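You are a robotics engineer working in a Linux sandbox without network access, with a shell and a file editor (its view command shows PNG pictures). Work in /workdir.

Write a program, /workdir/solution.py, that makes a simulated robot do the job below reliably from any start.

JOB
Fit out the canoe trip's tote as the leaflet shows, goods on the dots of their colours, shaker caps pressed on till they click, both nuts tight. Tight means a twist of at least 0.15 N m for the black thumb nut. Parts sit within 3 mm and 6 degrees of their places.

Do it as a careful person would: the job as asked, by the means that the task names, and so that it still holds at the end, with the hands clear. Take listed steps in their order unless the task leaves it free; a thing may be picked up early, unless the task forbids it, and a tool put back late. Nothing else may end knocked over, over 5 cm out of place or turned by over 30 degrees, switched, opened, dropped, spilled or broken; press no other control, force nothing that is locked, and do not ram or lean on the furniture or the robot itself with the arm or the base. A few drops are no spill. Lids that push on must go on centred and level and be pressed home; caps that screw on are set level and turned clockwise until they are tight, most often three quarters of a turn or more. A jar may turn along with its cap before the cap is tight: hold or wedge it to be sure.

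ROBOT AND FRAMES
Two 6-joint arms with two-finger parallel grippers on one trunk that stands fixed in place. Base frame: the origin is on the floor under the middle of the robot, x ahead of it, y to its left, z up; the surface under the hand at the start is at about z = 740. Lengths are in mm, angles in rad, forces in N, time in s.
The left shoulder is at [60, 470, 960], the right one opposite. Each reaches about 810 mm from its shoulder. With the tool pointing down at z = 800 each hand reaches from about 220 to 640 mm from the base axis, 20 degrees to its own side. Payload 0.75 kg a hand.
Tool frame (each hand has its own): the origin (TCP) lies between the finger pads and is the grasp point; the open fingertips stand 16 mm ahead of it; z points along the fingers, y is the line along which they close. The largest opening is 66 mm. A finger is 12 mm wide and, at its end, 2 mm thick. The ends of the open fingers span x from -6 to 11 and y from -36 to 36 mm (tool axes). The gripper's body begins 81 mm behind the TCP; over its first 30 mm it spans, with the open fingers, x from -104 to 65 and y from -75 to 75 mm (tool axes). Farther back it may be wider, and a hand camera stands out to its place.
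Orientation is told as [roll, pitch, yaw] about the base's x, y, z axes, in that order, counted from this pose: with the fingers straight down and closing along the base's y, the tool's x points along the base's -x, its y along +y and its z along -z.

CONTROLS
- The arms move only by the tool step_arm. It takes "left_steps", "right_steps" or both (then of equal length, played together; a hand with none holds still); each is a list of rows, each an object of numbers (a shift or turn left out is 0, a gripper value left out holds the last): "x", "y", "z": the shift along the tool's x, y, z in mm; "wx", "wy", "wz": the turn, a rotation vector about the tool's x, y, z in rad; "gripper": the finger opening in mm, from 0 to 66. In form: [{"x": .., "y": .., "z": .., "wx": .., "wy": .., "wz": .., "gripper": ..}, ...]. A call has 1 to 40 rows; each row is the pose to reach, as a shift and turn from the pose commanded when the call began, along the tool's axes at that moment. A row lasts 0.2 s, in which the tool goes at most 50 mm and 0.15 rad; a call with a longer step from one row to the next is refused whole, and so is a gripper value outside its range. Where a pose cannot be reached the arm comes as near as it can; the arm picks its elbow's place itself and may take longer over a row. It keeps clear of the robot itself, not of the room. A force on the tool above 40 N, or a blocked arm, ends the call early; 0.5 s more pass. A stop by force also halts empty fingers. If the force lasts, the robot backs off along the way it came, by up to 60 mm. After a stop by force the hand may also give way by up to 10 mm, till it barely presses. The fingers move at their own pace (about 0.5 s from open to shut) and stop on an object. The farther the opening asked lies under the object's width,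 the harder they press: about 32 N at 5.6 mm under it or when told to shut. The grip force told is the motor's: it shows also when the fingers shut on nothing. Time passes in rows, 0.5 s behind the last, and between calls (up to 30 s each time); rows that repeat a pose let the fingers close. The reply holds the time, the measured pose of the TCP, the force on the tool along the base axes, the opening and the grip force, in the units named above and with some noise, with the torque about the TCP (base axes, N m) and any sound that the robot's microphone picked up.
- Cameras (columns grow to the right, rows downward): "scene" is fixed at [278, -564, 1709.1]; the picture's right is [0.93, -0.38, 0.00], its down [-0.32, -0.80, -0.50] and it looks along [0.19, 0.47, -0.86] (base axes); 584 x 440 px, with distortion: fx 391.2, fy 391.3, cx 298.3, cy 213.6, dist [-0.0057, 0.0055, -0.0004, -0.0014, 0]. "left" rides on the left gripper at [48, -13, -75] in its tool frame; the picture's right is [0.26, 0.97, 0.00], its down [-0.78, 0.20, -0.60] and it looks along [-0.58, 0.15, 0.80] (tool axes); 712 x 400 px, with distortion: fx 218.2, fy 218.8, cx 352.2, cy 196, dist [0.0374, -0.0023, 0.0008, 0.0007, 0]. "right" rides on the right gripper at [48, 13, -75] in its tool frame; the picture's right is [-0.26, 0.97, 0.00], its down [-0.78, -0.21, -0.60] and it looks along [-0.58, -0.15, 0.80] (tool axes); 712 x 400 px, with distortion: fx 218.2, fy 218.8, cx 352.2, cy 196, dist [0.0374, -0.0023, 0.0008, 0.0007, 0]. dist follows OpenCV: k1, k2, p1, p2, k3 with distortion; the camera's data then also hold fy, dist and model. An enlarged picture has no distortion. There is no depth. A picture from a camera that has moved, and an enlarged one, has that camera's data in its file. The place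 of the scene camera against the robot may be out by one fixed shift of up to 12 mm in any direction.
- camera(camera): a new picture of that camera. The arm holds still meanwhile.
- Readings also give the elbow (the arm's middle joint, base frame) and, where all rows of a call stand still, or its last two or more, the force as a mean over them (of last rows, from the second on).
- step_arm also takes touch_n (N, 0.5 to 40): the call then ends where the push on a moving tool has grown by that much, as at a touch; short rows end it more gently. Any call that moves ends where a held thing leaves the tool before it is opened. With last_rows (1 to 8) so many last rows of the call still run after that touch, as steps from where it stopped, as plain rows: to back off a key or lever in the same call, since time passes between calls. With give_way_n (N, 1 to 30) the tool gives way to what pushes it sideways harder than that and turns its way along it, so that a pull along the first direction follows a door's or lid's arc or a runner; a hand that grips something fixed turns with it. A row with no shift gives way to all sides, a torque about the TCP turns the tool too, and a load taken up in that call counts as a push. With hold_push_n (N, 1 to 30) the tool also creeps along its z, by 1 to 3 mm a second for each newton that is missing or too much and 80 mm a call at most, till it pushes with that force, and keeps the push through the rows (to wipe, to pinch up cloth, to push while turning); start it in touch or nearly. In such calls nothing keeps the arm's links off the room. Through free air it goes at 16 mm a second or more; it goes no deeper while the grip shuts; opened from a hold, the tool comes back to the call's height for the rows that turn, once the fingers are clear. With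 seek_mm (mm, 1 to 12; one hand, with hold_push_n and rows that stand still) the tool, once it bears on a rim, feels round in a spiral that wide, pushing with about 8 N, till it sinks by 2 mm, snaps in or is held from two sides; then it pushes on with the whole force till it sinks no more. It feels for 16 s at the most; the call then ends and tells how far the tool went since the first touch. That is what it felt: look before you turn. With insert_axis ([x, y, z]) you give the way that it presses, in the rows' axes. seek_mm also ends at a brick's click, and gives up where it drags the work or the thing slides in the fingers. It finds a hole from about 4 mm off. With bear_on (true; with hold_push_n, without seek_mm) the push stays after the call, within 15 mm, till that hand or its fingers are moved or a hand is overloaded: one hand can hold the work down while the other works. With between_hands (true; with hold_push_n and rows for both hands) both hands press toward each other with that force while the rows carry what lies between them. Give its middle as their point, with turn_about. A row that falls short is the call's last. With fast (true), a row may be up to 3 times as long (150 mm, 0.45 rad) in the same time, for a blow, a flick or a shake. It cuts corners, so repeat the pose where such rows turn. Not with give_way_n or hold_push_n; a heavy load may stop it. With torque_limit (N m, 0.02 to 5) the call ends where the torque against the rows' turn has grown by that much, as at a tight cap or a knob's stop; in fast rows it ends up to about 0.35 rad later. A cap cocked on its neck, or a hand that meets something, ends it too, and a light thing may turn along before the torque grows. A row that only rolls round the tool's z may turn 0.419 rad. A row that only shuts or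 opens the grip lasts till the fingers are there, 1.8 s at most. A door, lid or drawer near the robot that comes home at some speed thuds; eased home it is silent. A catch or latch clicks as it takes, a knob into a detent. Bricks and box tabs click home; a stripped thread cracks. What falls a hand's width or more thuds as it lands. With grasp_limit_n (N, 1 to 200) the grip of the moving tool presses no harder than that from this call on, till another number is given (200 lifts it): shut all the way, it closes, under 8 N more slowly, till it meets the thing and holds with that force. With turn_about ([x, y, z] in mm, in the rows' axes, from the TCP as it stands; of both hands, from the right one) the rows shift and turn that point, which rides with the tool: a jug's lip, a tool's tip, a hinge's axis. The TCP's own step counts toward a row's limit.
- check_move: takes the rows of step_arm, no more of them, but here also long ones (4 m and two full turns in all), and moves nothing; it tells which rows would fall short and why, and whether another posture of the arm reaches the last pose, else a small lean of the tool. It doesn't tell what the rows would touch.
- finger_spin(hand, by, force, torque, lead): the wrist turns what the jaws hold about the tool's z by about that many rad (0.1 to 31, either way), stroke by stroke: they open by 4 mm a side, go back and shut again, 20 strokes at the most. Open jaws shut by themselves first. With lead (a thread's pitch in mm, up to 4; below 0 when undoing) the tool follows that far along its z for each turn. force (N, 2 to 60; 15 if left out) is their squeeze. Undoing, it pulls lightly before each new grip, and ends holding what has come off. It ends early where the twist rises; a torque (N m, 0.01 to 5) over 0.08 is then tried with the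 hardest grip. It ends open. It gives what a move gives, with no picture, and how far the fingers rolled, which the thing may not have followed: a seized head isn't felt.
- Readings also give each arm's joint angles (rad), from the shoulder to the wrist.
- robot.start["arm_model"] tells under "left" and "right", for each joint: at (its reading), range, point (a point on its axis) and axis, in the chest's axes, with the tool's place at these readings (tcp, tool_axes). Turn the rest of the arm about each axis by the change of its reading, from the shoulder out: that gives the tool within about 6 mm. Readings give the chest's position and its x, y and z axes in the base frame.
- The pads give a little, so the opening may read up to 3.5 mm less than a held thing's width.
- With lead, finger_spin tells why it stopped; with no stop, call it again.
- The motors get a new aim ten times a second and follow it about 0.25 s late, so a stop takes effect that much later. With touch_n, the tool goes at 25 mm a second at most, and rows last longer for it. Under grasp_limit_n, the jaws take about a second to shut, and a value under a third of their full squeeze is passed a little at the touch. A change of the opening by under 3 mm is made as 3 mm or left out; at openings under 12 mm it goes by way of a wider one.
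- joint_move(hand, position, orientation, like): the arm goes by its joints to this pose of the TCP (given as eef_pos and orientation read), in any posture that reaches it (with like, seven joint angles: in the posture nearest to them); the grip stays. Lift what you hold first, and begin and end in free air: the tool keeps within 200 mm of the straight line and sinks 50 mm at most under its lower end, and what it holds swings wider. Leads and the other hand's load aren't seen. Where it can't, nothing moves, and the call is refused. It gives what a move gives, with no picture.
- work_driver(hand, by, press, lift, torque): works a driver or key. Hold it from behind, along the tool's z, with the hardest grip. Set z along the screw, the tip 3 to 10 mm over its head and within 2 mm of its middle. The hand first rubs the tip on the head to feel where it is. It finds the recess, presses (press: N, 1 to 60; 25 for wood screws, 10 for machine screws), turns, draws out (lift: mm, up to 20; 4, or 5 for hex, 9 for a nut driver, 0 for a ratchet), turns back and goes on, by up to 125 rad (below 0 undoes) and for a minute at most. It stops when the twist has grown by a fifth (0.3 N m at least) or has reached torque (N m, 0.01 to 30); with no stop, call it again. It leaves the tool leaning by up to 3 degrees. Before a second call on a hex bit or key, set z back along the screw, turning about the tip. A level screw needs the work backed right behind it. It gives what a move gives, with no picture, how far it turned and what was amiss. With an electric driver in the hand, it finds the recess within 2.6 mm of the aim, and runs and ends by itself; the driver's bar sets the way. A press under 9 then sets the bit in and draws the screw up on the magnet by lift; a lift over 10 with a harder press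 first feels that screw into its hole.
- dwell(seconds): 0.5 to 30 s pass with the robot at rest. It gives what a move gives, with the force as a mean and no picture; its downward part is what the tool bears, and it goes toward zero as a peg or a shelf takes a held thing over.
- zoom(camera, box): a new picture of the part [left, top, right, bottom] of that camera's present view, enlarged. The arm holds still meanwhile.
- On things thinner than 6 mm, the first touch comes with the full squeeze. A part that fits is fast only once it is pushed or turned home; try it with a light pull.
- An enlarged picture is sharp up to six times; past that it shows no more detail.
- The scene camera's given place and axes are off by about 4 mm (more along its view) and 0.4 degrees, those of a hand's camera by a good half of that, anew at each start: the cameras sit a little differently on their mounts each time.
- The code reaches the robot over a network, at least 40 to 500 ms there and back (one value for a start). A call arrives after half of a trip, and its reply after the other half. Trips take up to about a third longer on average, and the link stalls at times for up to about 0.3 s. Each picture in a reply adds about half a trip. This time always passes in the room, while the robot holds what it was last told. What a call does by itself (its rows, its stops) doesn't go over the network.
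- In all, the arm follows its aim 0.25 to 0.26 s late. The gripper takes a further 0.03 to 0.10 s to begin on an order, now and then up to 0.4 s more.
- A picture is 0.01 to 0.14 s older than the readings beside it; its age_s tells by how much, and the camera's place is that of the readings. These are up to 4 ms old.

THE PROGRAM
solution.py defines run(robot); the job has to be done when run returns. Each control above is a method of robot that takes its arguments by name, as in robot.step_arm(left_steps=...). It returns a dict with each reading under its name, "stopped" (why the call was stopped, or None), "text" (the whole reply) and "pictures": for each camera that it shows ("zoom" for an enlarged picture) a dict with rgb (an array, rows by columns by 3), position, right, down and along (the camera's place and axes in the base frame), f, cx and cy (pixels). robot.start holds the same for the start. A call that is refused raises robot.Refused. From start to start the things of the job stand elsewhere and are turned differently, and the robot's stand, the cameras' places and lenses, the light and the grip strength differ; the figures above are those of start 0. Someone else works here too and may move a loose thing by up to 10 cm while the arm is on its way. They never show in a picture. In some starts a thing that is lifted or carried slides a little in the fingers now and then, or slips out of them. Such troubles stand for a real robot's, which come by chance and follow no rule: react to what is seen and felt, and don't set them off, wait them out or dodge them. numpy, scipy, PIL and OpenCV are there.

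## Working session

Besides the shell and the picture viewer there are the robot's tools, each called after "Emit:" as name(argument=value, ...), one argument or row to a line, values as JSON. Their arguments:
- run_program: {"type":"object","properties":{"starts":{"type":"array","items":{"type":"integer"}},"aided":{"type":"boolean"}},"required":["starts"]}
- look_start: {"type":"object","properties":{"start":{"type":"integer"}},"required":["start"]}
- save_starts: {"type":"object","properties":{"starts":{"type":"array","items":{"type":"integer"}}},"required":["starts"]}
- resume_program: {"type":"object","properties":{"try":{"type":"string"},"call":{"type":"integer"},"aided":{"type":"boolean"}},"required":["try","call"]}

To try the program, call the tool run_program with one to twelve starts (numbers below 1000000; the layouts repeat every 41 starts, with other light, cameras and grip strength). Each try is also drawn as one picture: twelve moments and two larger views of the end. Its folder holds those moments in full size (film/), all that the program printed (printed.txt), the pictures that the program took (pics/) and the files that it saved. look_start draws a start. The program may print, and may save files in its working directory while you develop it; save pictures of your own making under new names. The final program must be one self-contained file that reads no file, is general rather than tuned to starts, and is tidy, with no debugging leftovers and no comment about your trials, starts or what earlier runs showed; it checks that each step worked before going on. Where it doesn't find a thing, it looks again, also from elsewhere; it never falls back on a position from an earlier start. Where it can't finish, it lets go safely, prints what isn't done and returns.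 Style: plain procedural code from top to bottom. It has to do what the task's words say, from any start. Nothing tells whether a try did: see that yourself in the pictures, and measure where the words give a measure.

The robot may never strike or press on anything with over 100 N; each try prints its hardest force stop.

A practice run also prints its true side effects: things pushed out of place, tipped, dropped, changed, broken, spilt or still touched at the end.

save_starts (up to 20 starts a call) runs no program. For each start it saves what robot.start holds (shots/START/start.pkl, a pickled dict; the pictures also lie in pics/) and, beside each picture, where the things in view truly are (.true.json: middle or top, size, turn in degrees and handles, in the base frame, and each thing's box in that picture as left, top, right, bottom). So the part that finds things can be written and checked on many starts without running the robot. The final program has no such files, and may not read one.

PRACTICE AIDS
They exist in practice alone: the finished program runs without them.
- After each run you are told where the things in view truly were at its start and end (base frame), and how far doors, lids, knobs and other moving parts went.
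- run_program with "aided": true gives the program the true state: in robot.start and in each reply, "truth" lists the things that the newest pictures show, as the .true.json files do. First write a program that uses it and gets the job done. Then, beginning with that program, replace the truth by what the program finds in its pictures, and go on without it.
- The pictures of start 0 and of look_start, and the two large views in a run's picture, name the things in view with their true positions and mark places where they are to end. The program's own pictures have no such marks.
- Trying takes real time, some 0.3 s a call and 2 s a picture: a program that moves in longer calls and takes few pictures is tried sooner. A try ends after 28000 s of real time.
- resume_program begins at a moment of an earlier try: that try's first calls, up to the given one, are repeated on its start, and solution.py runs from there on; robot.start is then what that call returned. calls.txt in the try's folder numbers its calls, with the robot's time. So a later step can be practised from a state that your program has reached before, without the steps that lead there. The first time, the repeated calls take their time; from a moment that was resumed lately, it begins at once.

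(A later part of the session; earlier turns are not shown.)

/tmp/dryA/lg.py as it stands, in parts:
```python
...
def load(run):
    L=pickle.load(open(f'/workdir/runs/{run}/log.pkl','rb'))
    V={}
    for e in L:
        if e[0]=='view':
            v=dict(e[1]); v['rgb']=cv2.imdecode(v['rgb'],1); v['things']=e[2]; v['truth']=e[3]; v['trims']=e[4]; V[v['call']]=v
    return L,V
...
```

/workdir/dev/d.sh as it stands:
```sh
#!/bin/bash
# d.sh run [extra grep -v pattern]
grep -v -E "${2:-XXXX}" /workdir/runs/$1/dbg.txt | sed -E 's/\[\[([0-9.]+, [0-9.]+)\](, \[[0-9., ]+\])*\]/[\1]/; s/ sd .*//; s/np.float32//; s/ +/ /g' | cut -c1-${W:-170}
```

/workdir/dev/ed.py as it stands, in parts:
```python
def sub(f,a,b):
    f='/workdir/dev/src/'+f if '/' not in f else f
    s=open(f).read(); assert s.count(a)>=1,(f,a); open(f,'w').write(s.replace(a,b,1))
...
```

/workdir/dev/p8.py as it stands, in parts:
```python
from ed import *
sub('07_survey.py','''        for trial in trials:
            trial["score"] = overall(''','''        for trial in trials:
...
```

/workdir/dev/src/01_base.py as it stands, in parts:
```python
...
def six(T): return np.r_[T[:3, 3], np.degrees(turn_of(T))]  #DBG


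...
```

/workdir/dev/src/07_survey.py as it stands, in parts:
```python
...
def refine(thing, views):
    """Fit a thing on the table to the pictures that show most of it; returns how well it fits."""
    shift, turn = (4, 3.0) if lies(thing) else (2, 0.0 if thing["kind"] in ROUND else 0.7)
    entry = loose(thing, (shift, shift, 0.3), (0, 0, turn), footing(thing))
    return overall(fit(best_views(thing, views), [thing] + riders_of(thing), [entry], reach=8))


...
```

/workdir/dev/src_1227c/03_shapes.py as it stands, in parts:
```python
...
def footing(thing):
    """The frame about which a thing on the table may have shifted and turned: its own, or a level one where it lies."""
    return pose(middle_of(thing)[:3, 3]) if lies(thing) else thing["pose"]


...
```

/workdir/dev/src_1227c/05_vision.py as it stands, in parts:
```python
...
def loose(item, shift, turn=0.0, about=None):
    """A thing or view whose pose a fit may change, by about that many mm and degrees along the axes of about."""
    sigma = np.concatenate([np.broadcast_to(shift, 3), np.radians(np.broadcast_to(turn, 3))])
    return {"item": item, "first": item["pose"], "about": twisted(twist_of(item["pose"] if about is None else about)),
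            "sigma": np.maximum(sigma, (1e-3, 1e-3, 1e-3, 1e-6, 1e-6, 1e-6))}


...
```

Emit:
run_program(
  starts=[164,165,166,167,168,169,170,171],
)

```text
start 164: the program ran to its end; ended at 2157 s after 1038 calls; force stops 0; side effects: none; picture: runs/056_start164/film.png
truly, at the start (base frame, mm): plywood tote middle [449.0, -35.0, 828.0], turned -88.0 degrees; long divider middle [470.0, 220.0, 778.0], turned 0.0 degrees; short divider middle [470.0, 260.0, 778.0], turned 0.0 degrees; short divider middle [470.0, 300.0, 778.0], turned 0.0 degrees; short divider middle [470.0, 340.0, 778.0], turned 0.0 degrees; salt shaker middle [632.0, -78.0, 782.0], turned 179.0 degrees; pepper shaker middle [556.0, -260.0, 782.0], turned -3.0 degrees; cinnamon shaker middle [535.0, -472.0, 782.0], turned 107.0 degrees; chili shaker middle [440.0, -276.0, 782.0], turned 157.0 degrees; oil flask middle [320.0, -463.0, 797.0], turned 138.0 degrees; syrup flask middle [579.0, -185.0, 797.0], turned 107.0 degrees; soap flask middle [438.0, -375.0, 797.0], turned -18.0 degrees; match tin middle [594.0, -372.0, 787.0], turned -175.0 degrees; carrying bar middle [336.0, -16.0, 748.0], turned -92.0 degrees; shaker cap middle [348.0, -233.0, 747.0], turned 5.0 degrees; shaker cap middle [329.0, -352.0, 747.0], turned -74.0 degrees
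truly, at the end (base frame, mm): plywood tote middle [353.0, 11.0, 828.0], turned -89.0 degrees; long divider middle [353.0, 11.0, 779.0], turned -89.0 degrees; short divider middle [355.0, -54.0, 779.0], turned 1.0 degrees; short divider middle [354.0, 12.0, 779.0], turned 1.0 degrees; short divider middle [352.0, 78.0, 779.0], turned 1.0 degrees; salt shaker middle [318.0, 109.0, 791.0], turned -150.0 degrees; pepper shaker middle [321.0, 44.0, 791.0], turned 24.0 degrees; cinnamon shaker middle [321.0, -21.0, 791.0], turned 158.0 degrees; chili shaker middle [323.0, -88.0, 791.0], turned 141.0 degrees; oil flask middle [384.0, 111.0, 806.0], turned 180.0 degrees; syrup flask middle [386.0, 44.0, 806.0], turned 138.0 degrees; soap flask middle [387.0, -20.0, 806.0], turned 23.0 degrees; match tin middle [389.0, -87.0, 796.0], turned -114.0 degrees; carrying bar middle [354.0, 11.0, 898.0], turned -88.0 degrees; shaker cap middle [321.0, 44.0, 831.0], turned 23.0 degrees; shaker cap middle [321.0, -21.0, 831.0], turned -44.0 degrees
Mishap: harness drop.
Mishap: the right hand can't reach along its line.

start 165: the program ran to its end; ended at 1819 s after 909 calls; force stops 0; side effects: tb cap1 on the floor; picture: runs/056_start165/film.png
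truly, at the start (base frame, mm): plywood tote middle [462.0, 4.0, 828.0], turned 88.0 degrees; long divider middle [470.0, 220.0, 778.0], turned 0.0 degrees; short divider middle [470.0, 260.0, 778.0], turned 0.0 degrees; short divider middle [470.0, 300.0, 778.0], turned 0.0 degrees; short divider middle [470.0, 340.0, 778.0], turned 0.0 degrees; salt shaker middle [492.0, -354.0, 782.0], turned -122.0 degrees; pepper shaker middle [610.0, -312.0, 782.0], turned 97.0 degrees; cinnamon shaker middle [346.0, -447.0, 782.0], turned 64.0 degrees; oil flask middle [449.0, -224.0, 797.0], turned 171.0 degrees; syrup flask middle [718.0, -322.0, 797.0], turned -170.0 degrees; soap flask middle [315.0, -357.0, 797.0], turned 73.0 degrees; match tin middle [583.0, -483.0, 787.0], turned -84.0 degrees; carrying bar middle [339.0, 25.0, 748.0], turned -95.0 degrees; shaker cap middle [324.0, -185.0, 747.0], turned -51.0 degrees; shaker cap middle [448.0, -525.0, 747.0], turned 69.0 degrees; shaker cap middle [397.0, -341.0, 747.0], turned 47.0 degrees
truly, at the end (base frame, mm): plywood tote middle [349.0, 35.0, 828.0], turned 90.0 degrees; long divider middle [349.0, 35.0, 779.0], turned 90.0 degrees; short divider middle [349.0, -31.0, 779.0], turned 0.0 degrees; short divider middle [349.0, 35.0, 779.0], turned 0.0 degrees; short divider middle [349.0, 101.0, 779.0], turned 0.0 degrees; salt shaker middle [381.0, -63.0, 791.0], turned -93.0 degrees; pepper shaker middle [383.0, 2.0, 791.0], turned 167.0 degrees; cinnamon shaker middle [511.0, 151.0, 764.0], turned -70.0 degrees; chili shaker middle [384.0, 132.0, 791.0], turned 43.0 degrees; oil flask middle [317.0, -64.0, 806.0], turned -149.0 degrees; syrup flask middle [317.0, 3.0, 806.0], turned -120.0 degrees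; soap flask middle [316.0, 69.0, 806.0], turned 113.0 degrees; match tin middle [316.0, 133.0, 796.0], turned -4.0 degrees; carrying bar middle [478.0, 428.0, 748.0], turned 0.0 degrees; shaker cap middle [383.0, 2.0, 831.0], turned -40.0 degrees; shaker cap middle [381.0, -63.0, 831.0], turned 76.0 degrees
Mishap: harness drop.
Mishap: harness drop.
Mishap: no hand can reach the cap.
Mishap: the cap doesn't show in the fingers.
Mishap: the left hand can't reach its place.
Mishap: the cap isn't where it was.
Mishap: the cap isn't where it was.
Stopped: a step keeps failing. Not done: the chili shaker's cap, the check of the goods, the bar, starting the right nut, starting the left nut, tightening the right nut, tightening the left nut.

start 166: the program ran to its end; ended at 2853 s after 1389 calls; force stops 0; side effects: none; picture: runs/056_start166/film.png
truly, at the start (base frame, mm): plywood tote middle [471.0, 44.0, 828.0], turned 49.0 degrees; long divider middle [420.0, 270.0, 778.0], turned 0.0 degrees; short divider middle [420.0, 310.0, 778.0], turned 0.0 degrees; short divider middle [420.0, 350.0, 778.0], turned 0.0 degrees; short divider middle [420.0, 390.0, 778.0], turned 0.0 degrees; salt shaker middle [740.0, -184.0, 782.0], turned 7.0 degrees; pepper shaker middle [463.0, -428.0, 782.0], turned 60.0 degrees; cinnamon shaker middle [648.0, -184.0, 782.0], turned -91.0 degrees; chili shaker middle [381.0, -172.0, 782.0], turned -100.0 degrees; oil flask middle [429.0, -291.0, 797.0], turned -115.0 degrees; syrup flask middle [278.0, -325.0, 797.0], turned 82.0 degrees; soap flask middle [459.0, -205.0, 797.0], turned 91.0 degrees; match tin middle [558.0, -179.0, 787.0], turned -78.0 degrees; carrying bar middle [268.0, 80.0,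 748.0], turned -86.0 degrees; shaker cap middle [270.0, -169.0, 747.0], turned -157.0 degrees; shaker cap middle [293.0, -253.0, 747.0], turned -13.0 degrees
truly, at the end (base frame, mm): plywood tote middle [323.0, 75.0, 828.0], turned 90.0 degrees; long divider middle [323.0, 75.0, 779.0], turned -90.0 degrees; short divider middle [323.0, 9.0, 779.0], turned 0.0 degrees; short divider middle [323.0, 74.0, 779.0], turned 0.0 degrees; short divider middle [323.0, 141.0, 779.0], turned 0.0 degrees; salt shaker middle [356.0, -25.0, 791.0], turned 137.0 degrees; pepper shaker middle [354.0, 42.0, 791.0], turned 96.0 degrees; cinnamon shaker middle [355.0, 109.0, 791.0], turned -32.0 degrees; chili shaker middle [356.0, 173.0, 791.0], turned 136.0 degrees; oil flask middle [290.0, -24.0, 806.0], turned -63.0 degrees; syrup flask middle [290.0, 42.0, 806.0], turned -71.0 degrees; soap flask middle [291.0, 108.0, 806.0], turned 131.0 degrees; match tin middle [289.0, 174.0, 796.0], turned 47.0 degrees; carrying bar middle [322.0, 74.0, 898.0], turned -90.0 degrees; shaker cap middle [354.0, 42.0, 831.0], turned -147.0 degrees; shaker cap middle [355.0, 109.0, 831.0], turned 67.0 degrees
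Mishap: harness drop.
Mishap: the right hand was stopped on its way.
Mishap: the right hand was stopped on its way.
Mishap: harness drop.
Mishap: the right hand was stopped on its way up.
Mishap: harness drop.

start 167: the program ran to its end; ended at 2805 s after 1514 calls; force stops 1, the hardest at 42 N; side effects: tb handle was dropped, not set down; tb long was dropped, not set down; tb cinnamon was dropped, not set down; picture: runs/056_start167/film.png
truly, at the start (base frame, mm): plywood tote middle [558.0, 4.0, 828.0], turned 127.0 degrees; long divider middle [520.0, 220.0, 778.0], turned 0.0 degrees; short divider middle [520.0, 260.0, 778.0], turned 0.0 degrees; short divider middle [520.0, 300.0, 778.0], turned 0.0 degrees; short divider middle [520.0, 340.0, 778.0], turned 0.0 degrees; salt shaker middle [463.0, -284.0, 782.0], turned 36.0 degrees; pepper shaker middle [343.0, -392.0, 782.0], turned 90.0 degrees; cinnamon shaker middle [733.0, -302.0, 782.0], turned -19.0 degrees; chili shaker middle [515.0, -391.0, 782.0], turned -60.0 degrees; oil flask middle [585.0, -243.0, 797.0], turned -46.0 degrees; syrup flask middle [702.0, -227.0, 797.0], turned -82.0 degrees; soap flask middle [642.0, -502.0, 797.0], turned -71.0 degrees; match tin middle [614.0, -363.0, 787.0], turned -71.0 degrees; carrying bar middle [360.0, 8.0, 748.0], turned -96.0 degrees; shaker cap middle [360.0, -213.0, 747.0], turned -82.0 degrees; shaker cap middle [361.0, -297.0, 747.0], turned 146.0 degrees
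truly, at the end (base frame, mm): plywood tote middle [403.0, 31.0, 828.0], turned 90.0 degrees; long divider middle [402.0, 31.0, 779.0], turned -90.0 degrees; short divider middle [403.0, -35.0, 779.0], turned 0.0 degrees; short divider middle [403.0, 31.0, 779.0], turned 0.0 degrees; short divider middle [403.0, 97.0, 779.0], turned 0.0 degrees; salt shaker middle [436.0, -67.0, 791.0], turned 54.0 degrees; pepper shaker middle [436.0, -1.0, 791.0], turned 120.0 degrees; cinnamon shaker middle [435.0, 64.0, 791.0], turned 151.0 degrees; chili shaker middle [435.0, 129.0, 791.0], turned -125.0 degrees; oil flask middle [370.0, -67.0, 806.0], turned -6.0 degrees; syrup flask middle [371.0, -3.0, 806.0], turned 7.0 degrees; soap flask middle [371.0, 65.0, 806.0], turned -2.0 degrees; match tin middle [370.0, 130.0, 796.0], turned -11.0 degrees; carrying bar middle [403.0, 31.0, 898.0], turned -90.0 degrees; shaker cap middle [436.0, -1.0, 831.0], turned -72.0 degrees; shaker cap middle [435.0, 64.0, 831.0], turned 125.0 degrees
Mishap: harness drop.
Mishap: the bar isn't where it was.
Mishap: the bar isn't where it was.
Mishap: the left hand met something.
Mishap: harness drop.
Mishap: harness drop.
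Mishap: the chili shaker isn't where it was.
Mishap: harness drop.
Mishap: harness drop.

start 168: the program ran to its end; ended at 2936 s after 1386 calls; force stops 0; side effects: none; picture: runs/056_start168/film.png
truly, at the start (base frame, mm): plywood tote middle [429.0, 55.0, 828.0], turned -91.0 degrees; long divider middle [420.0, 270.0, 778.0], turned 0.0 degrees; short divider middle [420.0, 310.0, 778.0], turned 0.0 degrees; short divider middle [420.0, 350.0, 778.0], turned 0.0 degrees; short divider middle [420.0, 390.0, 778.0], turned 0.0 degrees; salt shaker middle [436.0, -265.0, 782.0], turned -25.0 degrees; pepper shaker middle [588.0, 95.0, 782.0], turned -56.0 degrees; cinnamon shaker middle [677.0, -338.0, 782.0], turned 11.0 degrees; chili shaker middle [536.0, -208.0, 782.0], turned -29.0 degrees; oil flask middle [368.0, -390.0, 797.0], turned 2.0 degrees; syrup flask middle [462.0, -141.0, 797.0], turned -5.0 degrees; soap flask middle [508.0, -364.0, 797.0], turned -173.0 degrees; match tin middle [648.0, -190.0, 787.0], turned -157.0 degrees; carrying bar middle [286.0, 84.0, 748.0], turned 93.0 degrees; shaker cap middle [306.0, -138.0, 747.0], turned -161.0 degrees; shaker cap middle [325.0, -465.0, 747.0], turned -172.0 degrees
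truly, at the end (base frame, mm): plywood tote middle [429.0, 55.0, 828.0], turned -91.0 degrees; long divider middle [429.0, 55.0, 779.0], turned -91.0 degrees; short divider middle [428.0, -11.0, 779.0], turned -1.0 degrees; short divider middle [429.0, 55.0, 779.0], turned -1.0 degrees; short divider middle [431.0, 121.0, 779.0], turned -1.0 degrees; salt shaker middle [398.0, 154.0, 791.0], turned 53.0 degrees; pepper shaker middle [397.0, 88.0, 791.0], turned -66.0 degrees; cinnamon shaker middle [395.0, 23.0, 791.0], turned 50.0 degrees; chili shaker middle [395.0, -43.0, 791.0], turned -49.0 degrees; oil flask middle [464.0, 152.0, 806.0], turned 51.0 degrees; syrup flask middle [463.0, 88.0, 806.0], turned -7.0 degrees; soap flask middle [462.0, 23.0, 806.0], turned -134.0 degrees; match tin middle [460.0, -43.0, 796.0], turned -148.0 degrees; carrying bar middle [430.0, 55.0, 898.0], turned 89.0 degrees; shaker cap middle [397.0, 88.0, 831.0], turned 157.0 degrees; shaker cap middle [395.0, -43.0, 831.0], turned -103.0 degrees
Mishap: harness drop.
Mishap: harness drop.
Mishap: the cap isn't where it was.
Mishap: harness drop.
Mishap: harness drop.

start 169: the program ran to its end; ended at 2132 s after 1076 calls; force stops 0; side effects: none; picture: runs/056_start169/film.png
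truly, at the start (base frame, mm): plywood tote middle [434.0, 13.0, 828.0], turned -91.0 degrees; long divider middle [420.0, 270.0, 778.0], turned 0.0 degrees; short divider middle [420.0, 310.0, 778.0], turned 0.0 degrees; short divider middle [420.0, 350.0, 778.0], turned 0.0 degrees; short divider middle [420.0, 390.0, 778.0], turned 0.0 degrees; salt shaker middle [401.0, -217.0, 782.0], turned -54.0 degrees; pepper shaker middle [553.0, -86.0, 782.0], turned -93.0 degrees; cinnamon shaker middle [518.0, -247.0, 782.0], turned 142.0 degrees; chili shaker middle [538.0, -366.0, 782.0], turned -115.0 degrees; oil flask middle [452.0, -449.0, 797.0], turned 132.0 degrees; syrup flask middle [454.0, -371.0, 797.0], turned -1.0 degrees; soap flask middle [375.0, -331.0, 797.0], turned -53.0 degrees; match tin middle [693.0, -174.0, 787.0], turned 122.0 degrees; carrying bar middle [290.0, 41.0, 748.0], turned 88.0 degrees; shaker cap middle [298.0, -173.0, 747.0], turned -76.0 degrees; shaker cap middle [283.0, -355.0, 747.0], turned -48.0 degrees
truly, at the end (base frame, mm): plywood tote middle [304.0, 66.0, 828.0], turned -91.0 degrees; long divider middle [488.0, 350.0, 778.0], turned 0.0 degrees; short divider middle [271.0, -9.0, 781.0], turned 32.0 degrees; short divider middle [302.0, 10.0, 803.0], turned -11.0 degrees; short divider middle [420.0, 390.0, 778.0], turned 0.0 degrees; salt shaker middle [401.0, -217.0, 782.0], turned -54.0 degrees; cinnamon shaker middle [518.0, -247.0, 782.0], turned 142.0 degrees; chili shaker middle [538.0, -366.0, 782.0], turned -115.0 degrees; oil flask middle [452.0, -449.0, 797.0], turned 132.0 degrees; syrup flask middle [454.0, -371.0, 797.0], turned -1.0 degrees; soap flask middle [375.0, -331.0, 797.0], turned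 -53.0 degrees; match tin middle [693.0, -174.0, 787.0], turned 122.0 degrees; carrying bar middle [401.0, 452.0, 748.0], turned -180.0 degrees; shaker cap middle [298.0, -173.0, 747.0], turned -76.0 degrees; shaker cap middle [283.0, -355.0, 747.0], turned -48.0 degrees; shaker cap middle [259.0, -251.0, 747.0], turned -40.0 degrees
Mishap: harness drop.
Mishap: harness drop.
Mishap: the short divider isn't where it seemed to be.
Mishap: the tote isn't where it was.
Mishap: the short divider isn't where it was.
Mishap: the short divider doesn't go in.
Mishap: the short divider doesn't go in.
Mishap: the hands find no way to pass the short divider between them.
Mishap: the tote isn't where it was.
Stopped: a step keeps failing. Not done: short divider 1, short divider 2, short divider 3, the syrup flask, the soap flask, the oil flask, the match tin, the pepper shaker, the cinnamon shaker, the salt shaker, the chili shaker, the pepper shaker's cap, the cinnamon shaker's cap, the salt shaker's cap, the chili shaker's cap, the check of the goods, the bar, starting the right nut, starting the left nut, tightening the right nut, tightening the left nut.

start 170: the program ran to its end; ended at 2702 s after 1436 calls; force stops 0; side effects: none; picture: runs/056_start170/film.png
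truly, at the start (base frame, mm): plywood tote middle [596.0, 81.0, 828.0], turned 106.0 degrees; long divider middle [520.0, 270.0, 778.0], turned 0.0 degrees; short divider middle [520.0, 310.0, 778.0], turned 0.0 degrees; short divider middle [520.0, 350.0, 778.0], turned 0.0 degrees; short divider middle [520.0, 390.0, 778.0], turned 0.0 degrees; salt shaker middle [435.0, -425.0, 782.0], turned 92.0 degrees; pepper shaker middle [557.0, -151.0, 782.0], turned 124.0 degrees; cinnamon shaker middle [637.0, -239.0, 782.0], turned -7.0 degrees; chili shaker middle [371.0, -177.0, 782.0], turned -88.0 degrees; oil flask middle [527.0, -251.0, 797.0], turned -38.0 degrees; syrup flask middle [714.0, -308.0, 797.0], turned 59.0 degrees; soap flask middle [716.0, -148.0, 797.0], turned -166.0 degrees; match tin middle [662.0, -444.0, 787.0], turned 136.0 degrees; carrying bar middle [386.0, 29.0, 748.0], turned 102.0 degrees; shaker cap middle [460.0, -332.0, 747.0], turned 64.0 degrees; shaker cap middle [367.0, -311.0, 747.0], turned 98.0 degrees
truly, at the end (base frame, mm): plywood tote middle [402.0, 55.0, 828.0], turned 91.0 degrees; long divider middle [401.0, 54.0, 779.0], turned -89.0 degrees; short divider middle [403.0, -11.0, 779.0], turned 1.0 degrees; short divider middle [402.0, 55.0, 779.0], turned 1.0 degrees; short divider middle [401.0, 121.0, 779.0], turned 1.0 degrees; salt shaker middle [436.0, -44.0, 791.0], turned 122.0 degrees; pepper shaker middle [437.0, 22.0, 791.0], turned 134.0 degrees; cinnamon shaker middle [434.0, 88.0, 791.0], turned 64.0 degrees; chili shaker middle [433.0, 154.0, 791.0], turned 172.0 degrees; oil flask middle [371.0, -45.0, 806.0], turned 12.0 degrees; syrup flask middle [370.0, 21.0, 806.0], turned 99.0 degrees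; soap flask middle [368.0, 86.0, 806.0], turned -166.0 degrees; match tin middle [367.0, 153.0, 796.0], turned -84.0 degrees; carrying bar middle [402.0, 55.0, 898.0], turned 91.0 degrees; shaker cap middle [434.0, 88.0, 831.0], turned 54.0 degrees; shaker cap middle [437.0, 22.0, 831.0], turned 118.0 degrees
Mishap: harness drop.
Mishap: the left hand finds no clear way.
Mishap: the left hand finds no clear way.
Mishap: the left hand finds no clear way.
Mishap: harness drop.
Mishap: harness drop.
Mishap: no hand can reach the nut.

start 171: the program ran to its end; ended at 340 s after 173 calls; force stops 0; side effects: none; picture: runs/056_start171/film.png
truly, at the start (base frame, mm): plywood tote middle [410.0, 78.0, 828.0], turned -86.0 degrees; long divider middle [420.0, 270.0, 778.0], turned 0.0 degrees; short divider middle [420.0, 310.0, 778.0], turned 0.0 degrees; short divider middle [420.0, 350.0, 778.0], turned 0.0 degrees; short divider middle [420.0, 390.0, 778.0], turned 0.0 degrees; salt shaker middle [398.0, -249.0, 782.0], turned 165.0 degrees; pepper shaker middle [550.0, 130.0, 782.0], turned 48.0 degrees; cinnamon shaker middle [565.0, 38.0, 782.0], turned -6.0 degrees; chili shaker middle [533.0, -426.0, 782.0], turned 178.0 degrees; oil flask middle [366.0, -176.0, 797.0], turned -10.0 degrees; syrup flask middle [544.0, -131.0, 797.0], turned -156.0 degrees; soap flask middle [551.0, -275.0, 797.0], turned -62.0 degrees; match tin middle [562.0, -47.0, 787.0], turned 65.0 degrees; carrying bar middle [271.0, 53.0, 748.0], turned -87.0 degrees; shaker cap middle [279.0, -198.0, 747.0], turned -109.0 degrees; shaker cap middle [329.0, -424.0, 747.0], turned -160.0 degrees
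truly, at the end (base frame, mm): plywood tote middle [410.0, 78.0, 828.0], turned -86.0 degrees; long divider middle [420.0, 270.0, 778.0], turned 0.0 degrees; short divider middle [420.0, 310.0, 778.0], turned 0.0 degrees; short divider middle [420.0, 350.0, 778.0], turned 0.0 degrees; short divider middle [420.0, 390.0, 778.0], turned 0.0 degrees; salt shaker middle [398.0, -249.0, 782.0], turned 165.0 degrees; pepper shaker middle [550.0, 130.0, 782.0], turned 48.0 degrees; cinnamon shaker middle [565.0, 38.0, 782.0], turned -6.0 degrees; chili shaker middle [533.0, -426.0, 782.0], turned 178.0 degrees; oil flask middle [366.0, -176.0, 797.0], turned -10.0 degrees; syrup flask middle [544.0, -131.0, 797.0], turned -156.0 degrees; soap flask middle [551.0, -275.0, 797.0], turned -62.0 degrees; match tin middle [562.0, -47.0, 787.0], turned 65.0 degrees; carrying bar middle [271.0, 53.0, 748.0], turned -87.0 degrees; shaker cap middle [279.0, -198.0, 747.0], turned -109.0 degrees; shaker cap middle [329.0, -424.0, 747.0], turned -160.0 degrees
Stopped: not to be found: oil flask, syrup flask, soap flask, match tin, salt shaker, pepper shaker, cinnamon shaker, chili shaker, cap, cap, cap, cap, nut, nut. Not done: the tote's place, the long divider, short divider 1, short divider 2, short divider 3, the syrup flask, the soap flask, the oil flask, the match tin, the pepper shaker, the cinnamon shaker, the salt shaker, the chili shaker, the pepper shaker's cap, the cinnamon shaker's cap, the salt shaker's cap, the chili shaker's cap, the check of the goods, the bar, starting the right nut, starting the left nut, tightening the right nut, tightening the left nut.
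```

```bash
cd /workdir/dev; W=200 ./d.sh 056_start171 'dots|sight' | tail -42 | cut -c1-170
```

```text
[89 175s] search bar 0.0 [0.6700000166893005]
[89 175s] search flask 0.0 [-2.53, -2.57, -2.63]
[89 175s] search shaker 0.0 [-2.4, -2.46, -2.5, -2.55]
[89 175s] search tin 0.0 [-2.49]
[89 175s] search cap 0.0 [-2.59, -2.6, -2.61, 0.07]
[89 175s] search nut 0.0 [-2.77, -2.8]
[89 175s] search flask 0.0 [-2.53, -2.57, -2.63]
[89 175s] search shaker 0.0 [-2.4, -2.46, -2.5, -2.55, -2.73]
[89 175s] search tin 0.0 [-2.49, -2.79, -2.85]
[89 175s] search cap 0.0 [-2.59, -2.6, -2.61, 0.07, -2.96]
[89 175s] search nut 0.0 [-2.77, -2.8]
[131 259s] search flask 0.0 [-2.46, -2.55, -2.59]
[131 259s] search shaker 0.0 [-2.35, -2.44, -2.48, -2.51]
[131 259s] search tin 0.0 [-2.46]
[131 259s] search cap 0.0 [-2.53, -2.54, -2.54, 0.1]
[131 259s] search nut 0.0 [-2.73, -2.76]
[131 259s] search flask 0.0 [-2.46, -2.55, -2.59]
[131 259s] search shaker 0.0 [-2.35, -2.44, -2.48, -2.51, -2.74]
[131 259s] search tin 0.0 [-2.46, -2.82, -2.87]
[131 259s] search cap 0.0 [-2.53, -2.54, -2.54, 0.1, -2.98]
[131 259s] search nut 0.0 [-2.73, -2.76]
[173 340s] search flask 0.0 [-2.44, -2.54, -2.59]
[173 340s] search shaker 0.0 [-2.32, -2.44, -2.47, -2.51]
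[173 340s] search tin 0.0 [-2.45]
[173 340s] search cap 0.0 [-2.5, -2.51, -2.52, 0.08]
[173 340s] search nut 0.0 [-2.71, -2.76]
[173 340s] search flask 0.0 [-2.44, -2.54, -2.59]
[173 340s] search shaker 0.0 [-2.32, -2.44, -2.47, -2.51, -2.76]
[173 340s] search tin 0.0 [-2.45, -2.84, -2.88]
[173 340s] search cap 0.0 [-2.5, -2.51, -2.52, 0.08, -2.96]
[173 340s] search nut 0.0 [-2.71, -2.76]
[173 340s] Traceback (most recent call last):
 File "solution.py", line 2759, in run
 find_all()
 ~~~~~~~~^^
 File "solution.py", line 1597, in find_all
 survey(survey_views(0))
 ~~~~~~^^^^^^^^^^^^^^^^^
 File "solution.py", line 1586, in survey
 raise Trouble("not to be found: " + ", ".join(thing["name"] for thing in MISSING))
<run_path>.Trouble: not to be found: oil flask, syrup flask, soap flask, match tin, salt shaker, pepper shaker, cinnamon shaker, chili shaker, cap, cap, cap, cap, nut, nu
```

View /workdir/runs/056_start171/film.png

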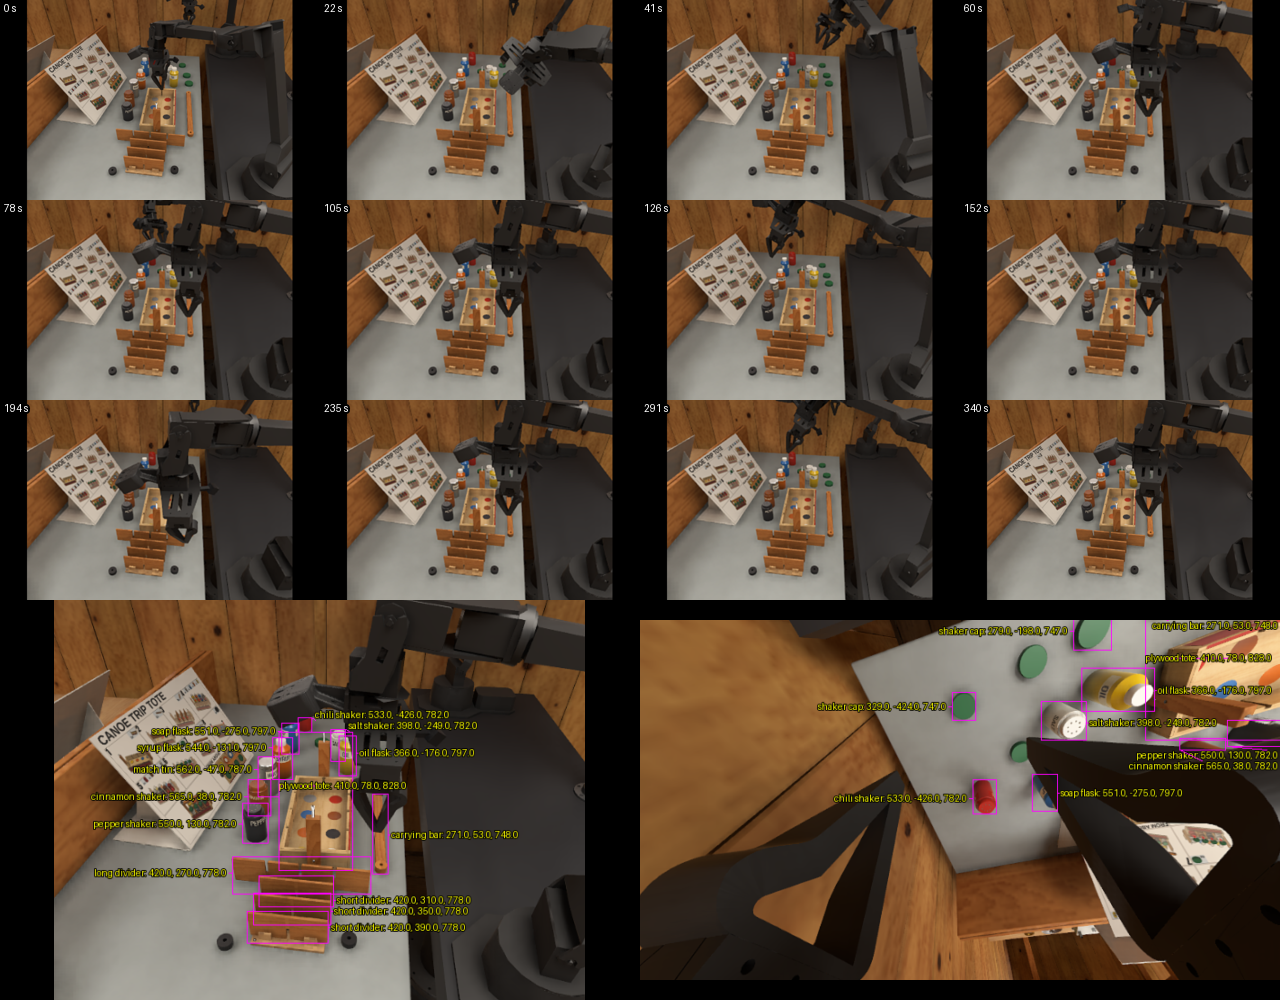

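```bash
cd /workdir/dev; cat > q51.py <<'E'
from lg import *
import glob
L,V=load('056_start171'); v=V[max(V)]
print([(t['name'],six(t['pose']).round(2).tolist()) for t in v['things'] if t['kind'] in('table','leaflet','rack','bar')])
zs=[]
for f in sorted(glob.glob('/workdir/runs/05[0-6]_*/k0.pkl')):
    th=pickle.load(open(f,'rb'))[1]; zs.append([t['pose'][2,3]-740 for t in th if t['kind']=='table'][0])
print(np.round(zs,2))
E
python3 q51.py
```

```text
[('table', [209.13, 54.02, 740.66, -0.0, -0.0, 0.59]), ('leaflet', [670.62, 4.07, 739.99, -0.0, -0.0, -2.85]), ('rack', [416.2, 273.19, 740.51, 0.0, 0.0, 0.63]), ('bar', [269.25, 53.35, 739.92, -0.0, -0.0, -86.25])]
[ 0.28  0.09  0.17 -0.9  -0.19  0.06 -0.39 -0.11 -0.13 -0.08 -0.09 -0.07
 -0.15 -0.5  -0.07 -0.29 -0.2 ]
```

```bash
cd /workdir/dev; cat > p9.py <<'E'
from ed import *
sub('07_survey.py','''    entry = loose(thing, (shift, shift, 0.3), (0, 0, turn), footing(thing))''','''    entry = loose(thing, (shift, shift, 0.0 if thing["kind"] == "table" else 0.3), (0, 0, turn), footing(thing))''')
E
python3 p9.py
# same fix in the fallback
cp -r src_1227a src_1227a2; sed -i 's/entry = loose(thing, (shift, shift, 0.3), (0, 0, turn), footing(thing))/entry = loose(thing, (shift, shift, 0.0 if thing["kind"] == "table" else 0.3), (0, 0, turn), footing(thing))/' src_1227a2/07_survey.py; diff src_1227a/07_survey.py src_1227a2/07_survey.py; cat src_1227a2/*.py | grep -v '#DBG$' > final_1227a2.py
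cat > r.sh <<'E'
#!/bin/bash
# r.sh run : recovery story
W=${W:-190} ./d.sh $1 'settle|lower|dots|sight|calib|search |either way' | sed -E "s/'carry_out', //; s/np.float64//g" | grep -E "DROP|TROUBLE|closely|pick up|hand over|askew fit|aside |!!${2}" | grep -v 'snap' | grep -v 'torque'
E
chmod +x r.sh; ./r.sh 056_start164; echo; ./r.sh 056_start165
```

```text
140c140
<     entry = loose(thing, (shift, shift, 0.3), (0, 0, turn), footing(thing))
---
>     entry = loose(thing, (shift, shift, 0.0 if thing["kind"] == "table" else 0.3), (0, 0, turn), footing(thing))
[90 157s] aside bar left 2.05 [1.5, -1.99, 21.7, 0.0, 179.1, 17.97] [507.58, 424.44, 740.0, 0.0, 0.0, -30.7]
[134 290s] DROP long divider [353.08, 10.76, 802.8, 1.52, 0.13, -72.47]
[136 293s] TROUBLE harness drop ['put_long_divider', 'slot_in', 'travel', 'follow']
[184 393s] closely long divider 0.8700000047683716 500 [355.68, 7.83, 750.12, -6.06, 4.05, -66.37]
[184 393s] closely long divider 0.7099999785423279 512 [362.15, 10.56, 809.8, 145.82, -95.42, -5.8]
[184 393s] pick up long divider left [21.5, 0.0, 52.0, 0.0, 180.0, 0.0] 5.0 [370.01, -9.44, 801.72, -96.42, -147.19, 8.8]
[186 398s] askew fit 0.81 [-0.41, 0.35, 2.96, -0.04, -0.38, -0.08]
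[573 1171s] TROUBLE the right hand can't reach along its line ['put_cap', 'glide']

[90 153s] aside bar left 0.18 [2.54, 0.0, 19.29, -0.0, -174.0, -0.0] [485.46, 423.68, 740.0, 0.0, 0.0, -0.53]
[132 273s] DROP long divider [354.96, 37.38, 952.1, 0.51, -0.03, -71.11]
[134 276s] TROUBLE harness drop ['put_long_divider', 'slot_in', 'travel', 'follow']
[181 370s] closely long divider 0.8799999952316284 555 [352.56, 59.92, 774.47, 72.49, -35.43, -61.08]
[181 370s] closely long divider 0.6700000166893005 526 [300.99, 32.88, 788.91, -85.97, 63.18, -36.62]
[181 370s] pick up long divider left [10.48, 12.91, 30.0, -12.71, 120.95, -120.95] 60.0 [334.93, 36.45, 792.2, -89.39, -148.34, 19.47]
[183 375s] askew fit 0.8 [-0.38, 0.51, -0.11, 0.32, -0.03, -0.09]
[189 388s] hand over left long divider [10.25, 12.86, 29.49, -11.98, 121.31, -121.0] [-46.61, 0.0, 52.09, 0.0, 168.0, 0.0] [0.78, 0.55, 1.16, 1.09, 1.09, 0.42]
[193 398s] askew fit 0.76 [0.25, -0.26, 0.06, -0.27, 0.1, -0.17]
[627 1247s] DROP cap [417.54, 106.37, 884.14, -1.49, -1.95, -100.7]
[629 1250s] TROUBLE harness drop ['put_cap', 'travel', 'follow']
[677 1346s] closely cap 0.800000011920929 139 [703.8, -56.54, 769.19, 160.02, -15.56, -68.71]
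[677 1346s] closely cap 0.7400000095367432 168 [691.18, -55.88, 762.19, -5.31, 46.41, -10.49]
[677 1346s] TROUBLE no hand can reach the cap ['set_right', 'pick_up', 'make_way']
[721 1404s] pick up cap left [1.41, -0.51, 20.0, 31.26, 177.27, -0.0] 47.6 [380.45, 69.33, 857.9, 56.14, 171.02, -0.0]
[723 1438s] askew fit 0.63 [3.75, -3.64, -10.44, -1.65, -2.19, -0.01]
[750 1488s] TROUBLE the cap doesn't show in the fingers ['put_cap', 'check_held']
[804 1602s] closely cap 0.4300000071525574 142 [685.42, 83.03, 774.27, 157.43, -15.21, -73.92]
[804 1602s] closely cap 0.20999999344348907 170 [674.84, 83.75, 764.78, -5.67, 50.68, -10.3]
[804 1602s] pick up cap left [-9.79, 0.0, 12.54, 0.0, 96.0, 0.0] 47.6 [669.63, 84.81, 773.65, 155.65, -3.93, 65.58]
[806 1607s] askew fit 0.72 [-1.01, 1.09, -0.55, -1.95, -8.17, 0.05]
[857 1709s] closely cap 0.6200000047683716 124 [699.08, -95.27, 773.79, 160.85, -16.78, -71.11]
[857 1709s] closely cap 0.5799999833106995 133 [689.69, -97.05, 763.41, -3.07, 47.72, -11.38]
[857 1709s] pick up cap right [-6.49, 7.74, 9.55, 103.32, -48.18, 93.03] 47.6 [686.6, -101.36, 773.07, -13.54, 125.04, 46.3]
[859 1714s] askew fit 0.21 [-0.71, -4.57, 4.69, -0.84, -1.18, 0.0]
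[859 1714s] TROUBLE the cap isn't where it was ['set_right', 'pick_up', 'grasp', 'look_before_grasp']
[905 1808s] closely cap 0.8500000238418579 138 [707.3, -137.54, 767.02, -160.98, -16.4, 69.66]
[905 1808s] closely cap 0.8600000143051147 165 [696.86, -135.92, 757.67, 3.93, 46.67, 10.98]
[905 1808s] pick up cap right [-10.1, 0.0, 4.45, 0.0, 84.0, 0.0] 47.6 [693.33, -137.84, 767.95, -5.4, 130.31, 13.17]
[907 1812s] askew fit 0.19 [-1.49, -0.38, -2.21, -1.15, -1.87, -0.0]
[907 1812s] TROUBLE the cap isn't where it was ['set_right', 'pick_up', 'grasp', 'look_before_grasp']
```

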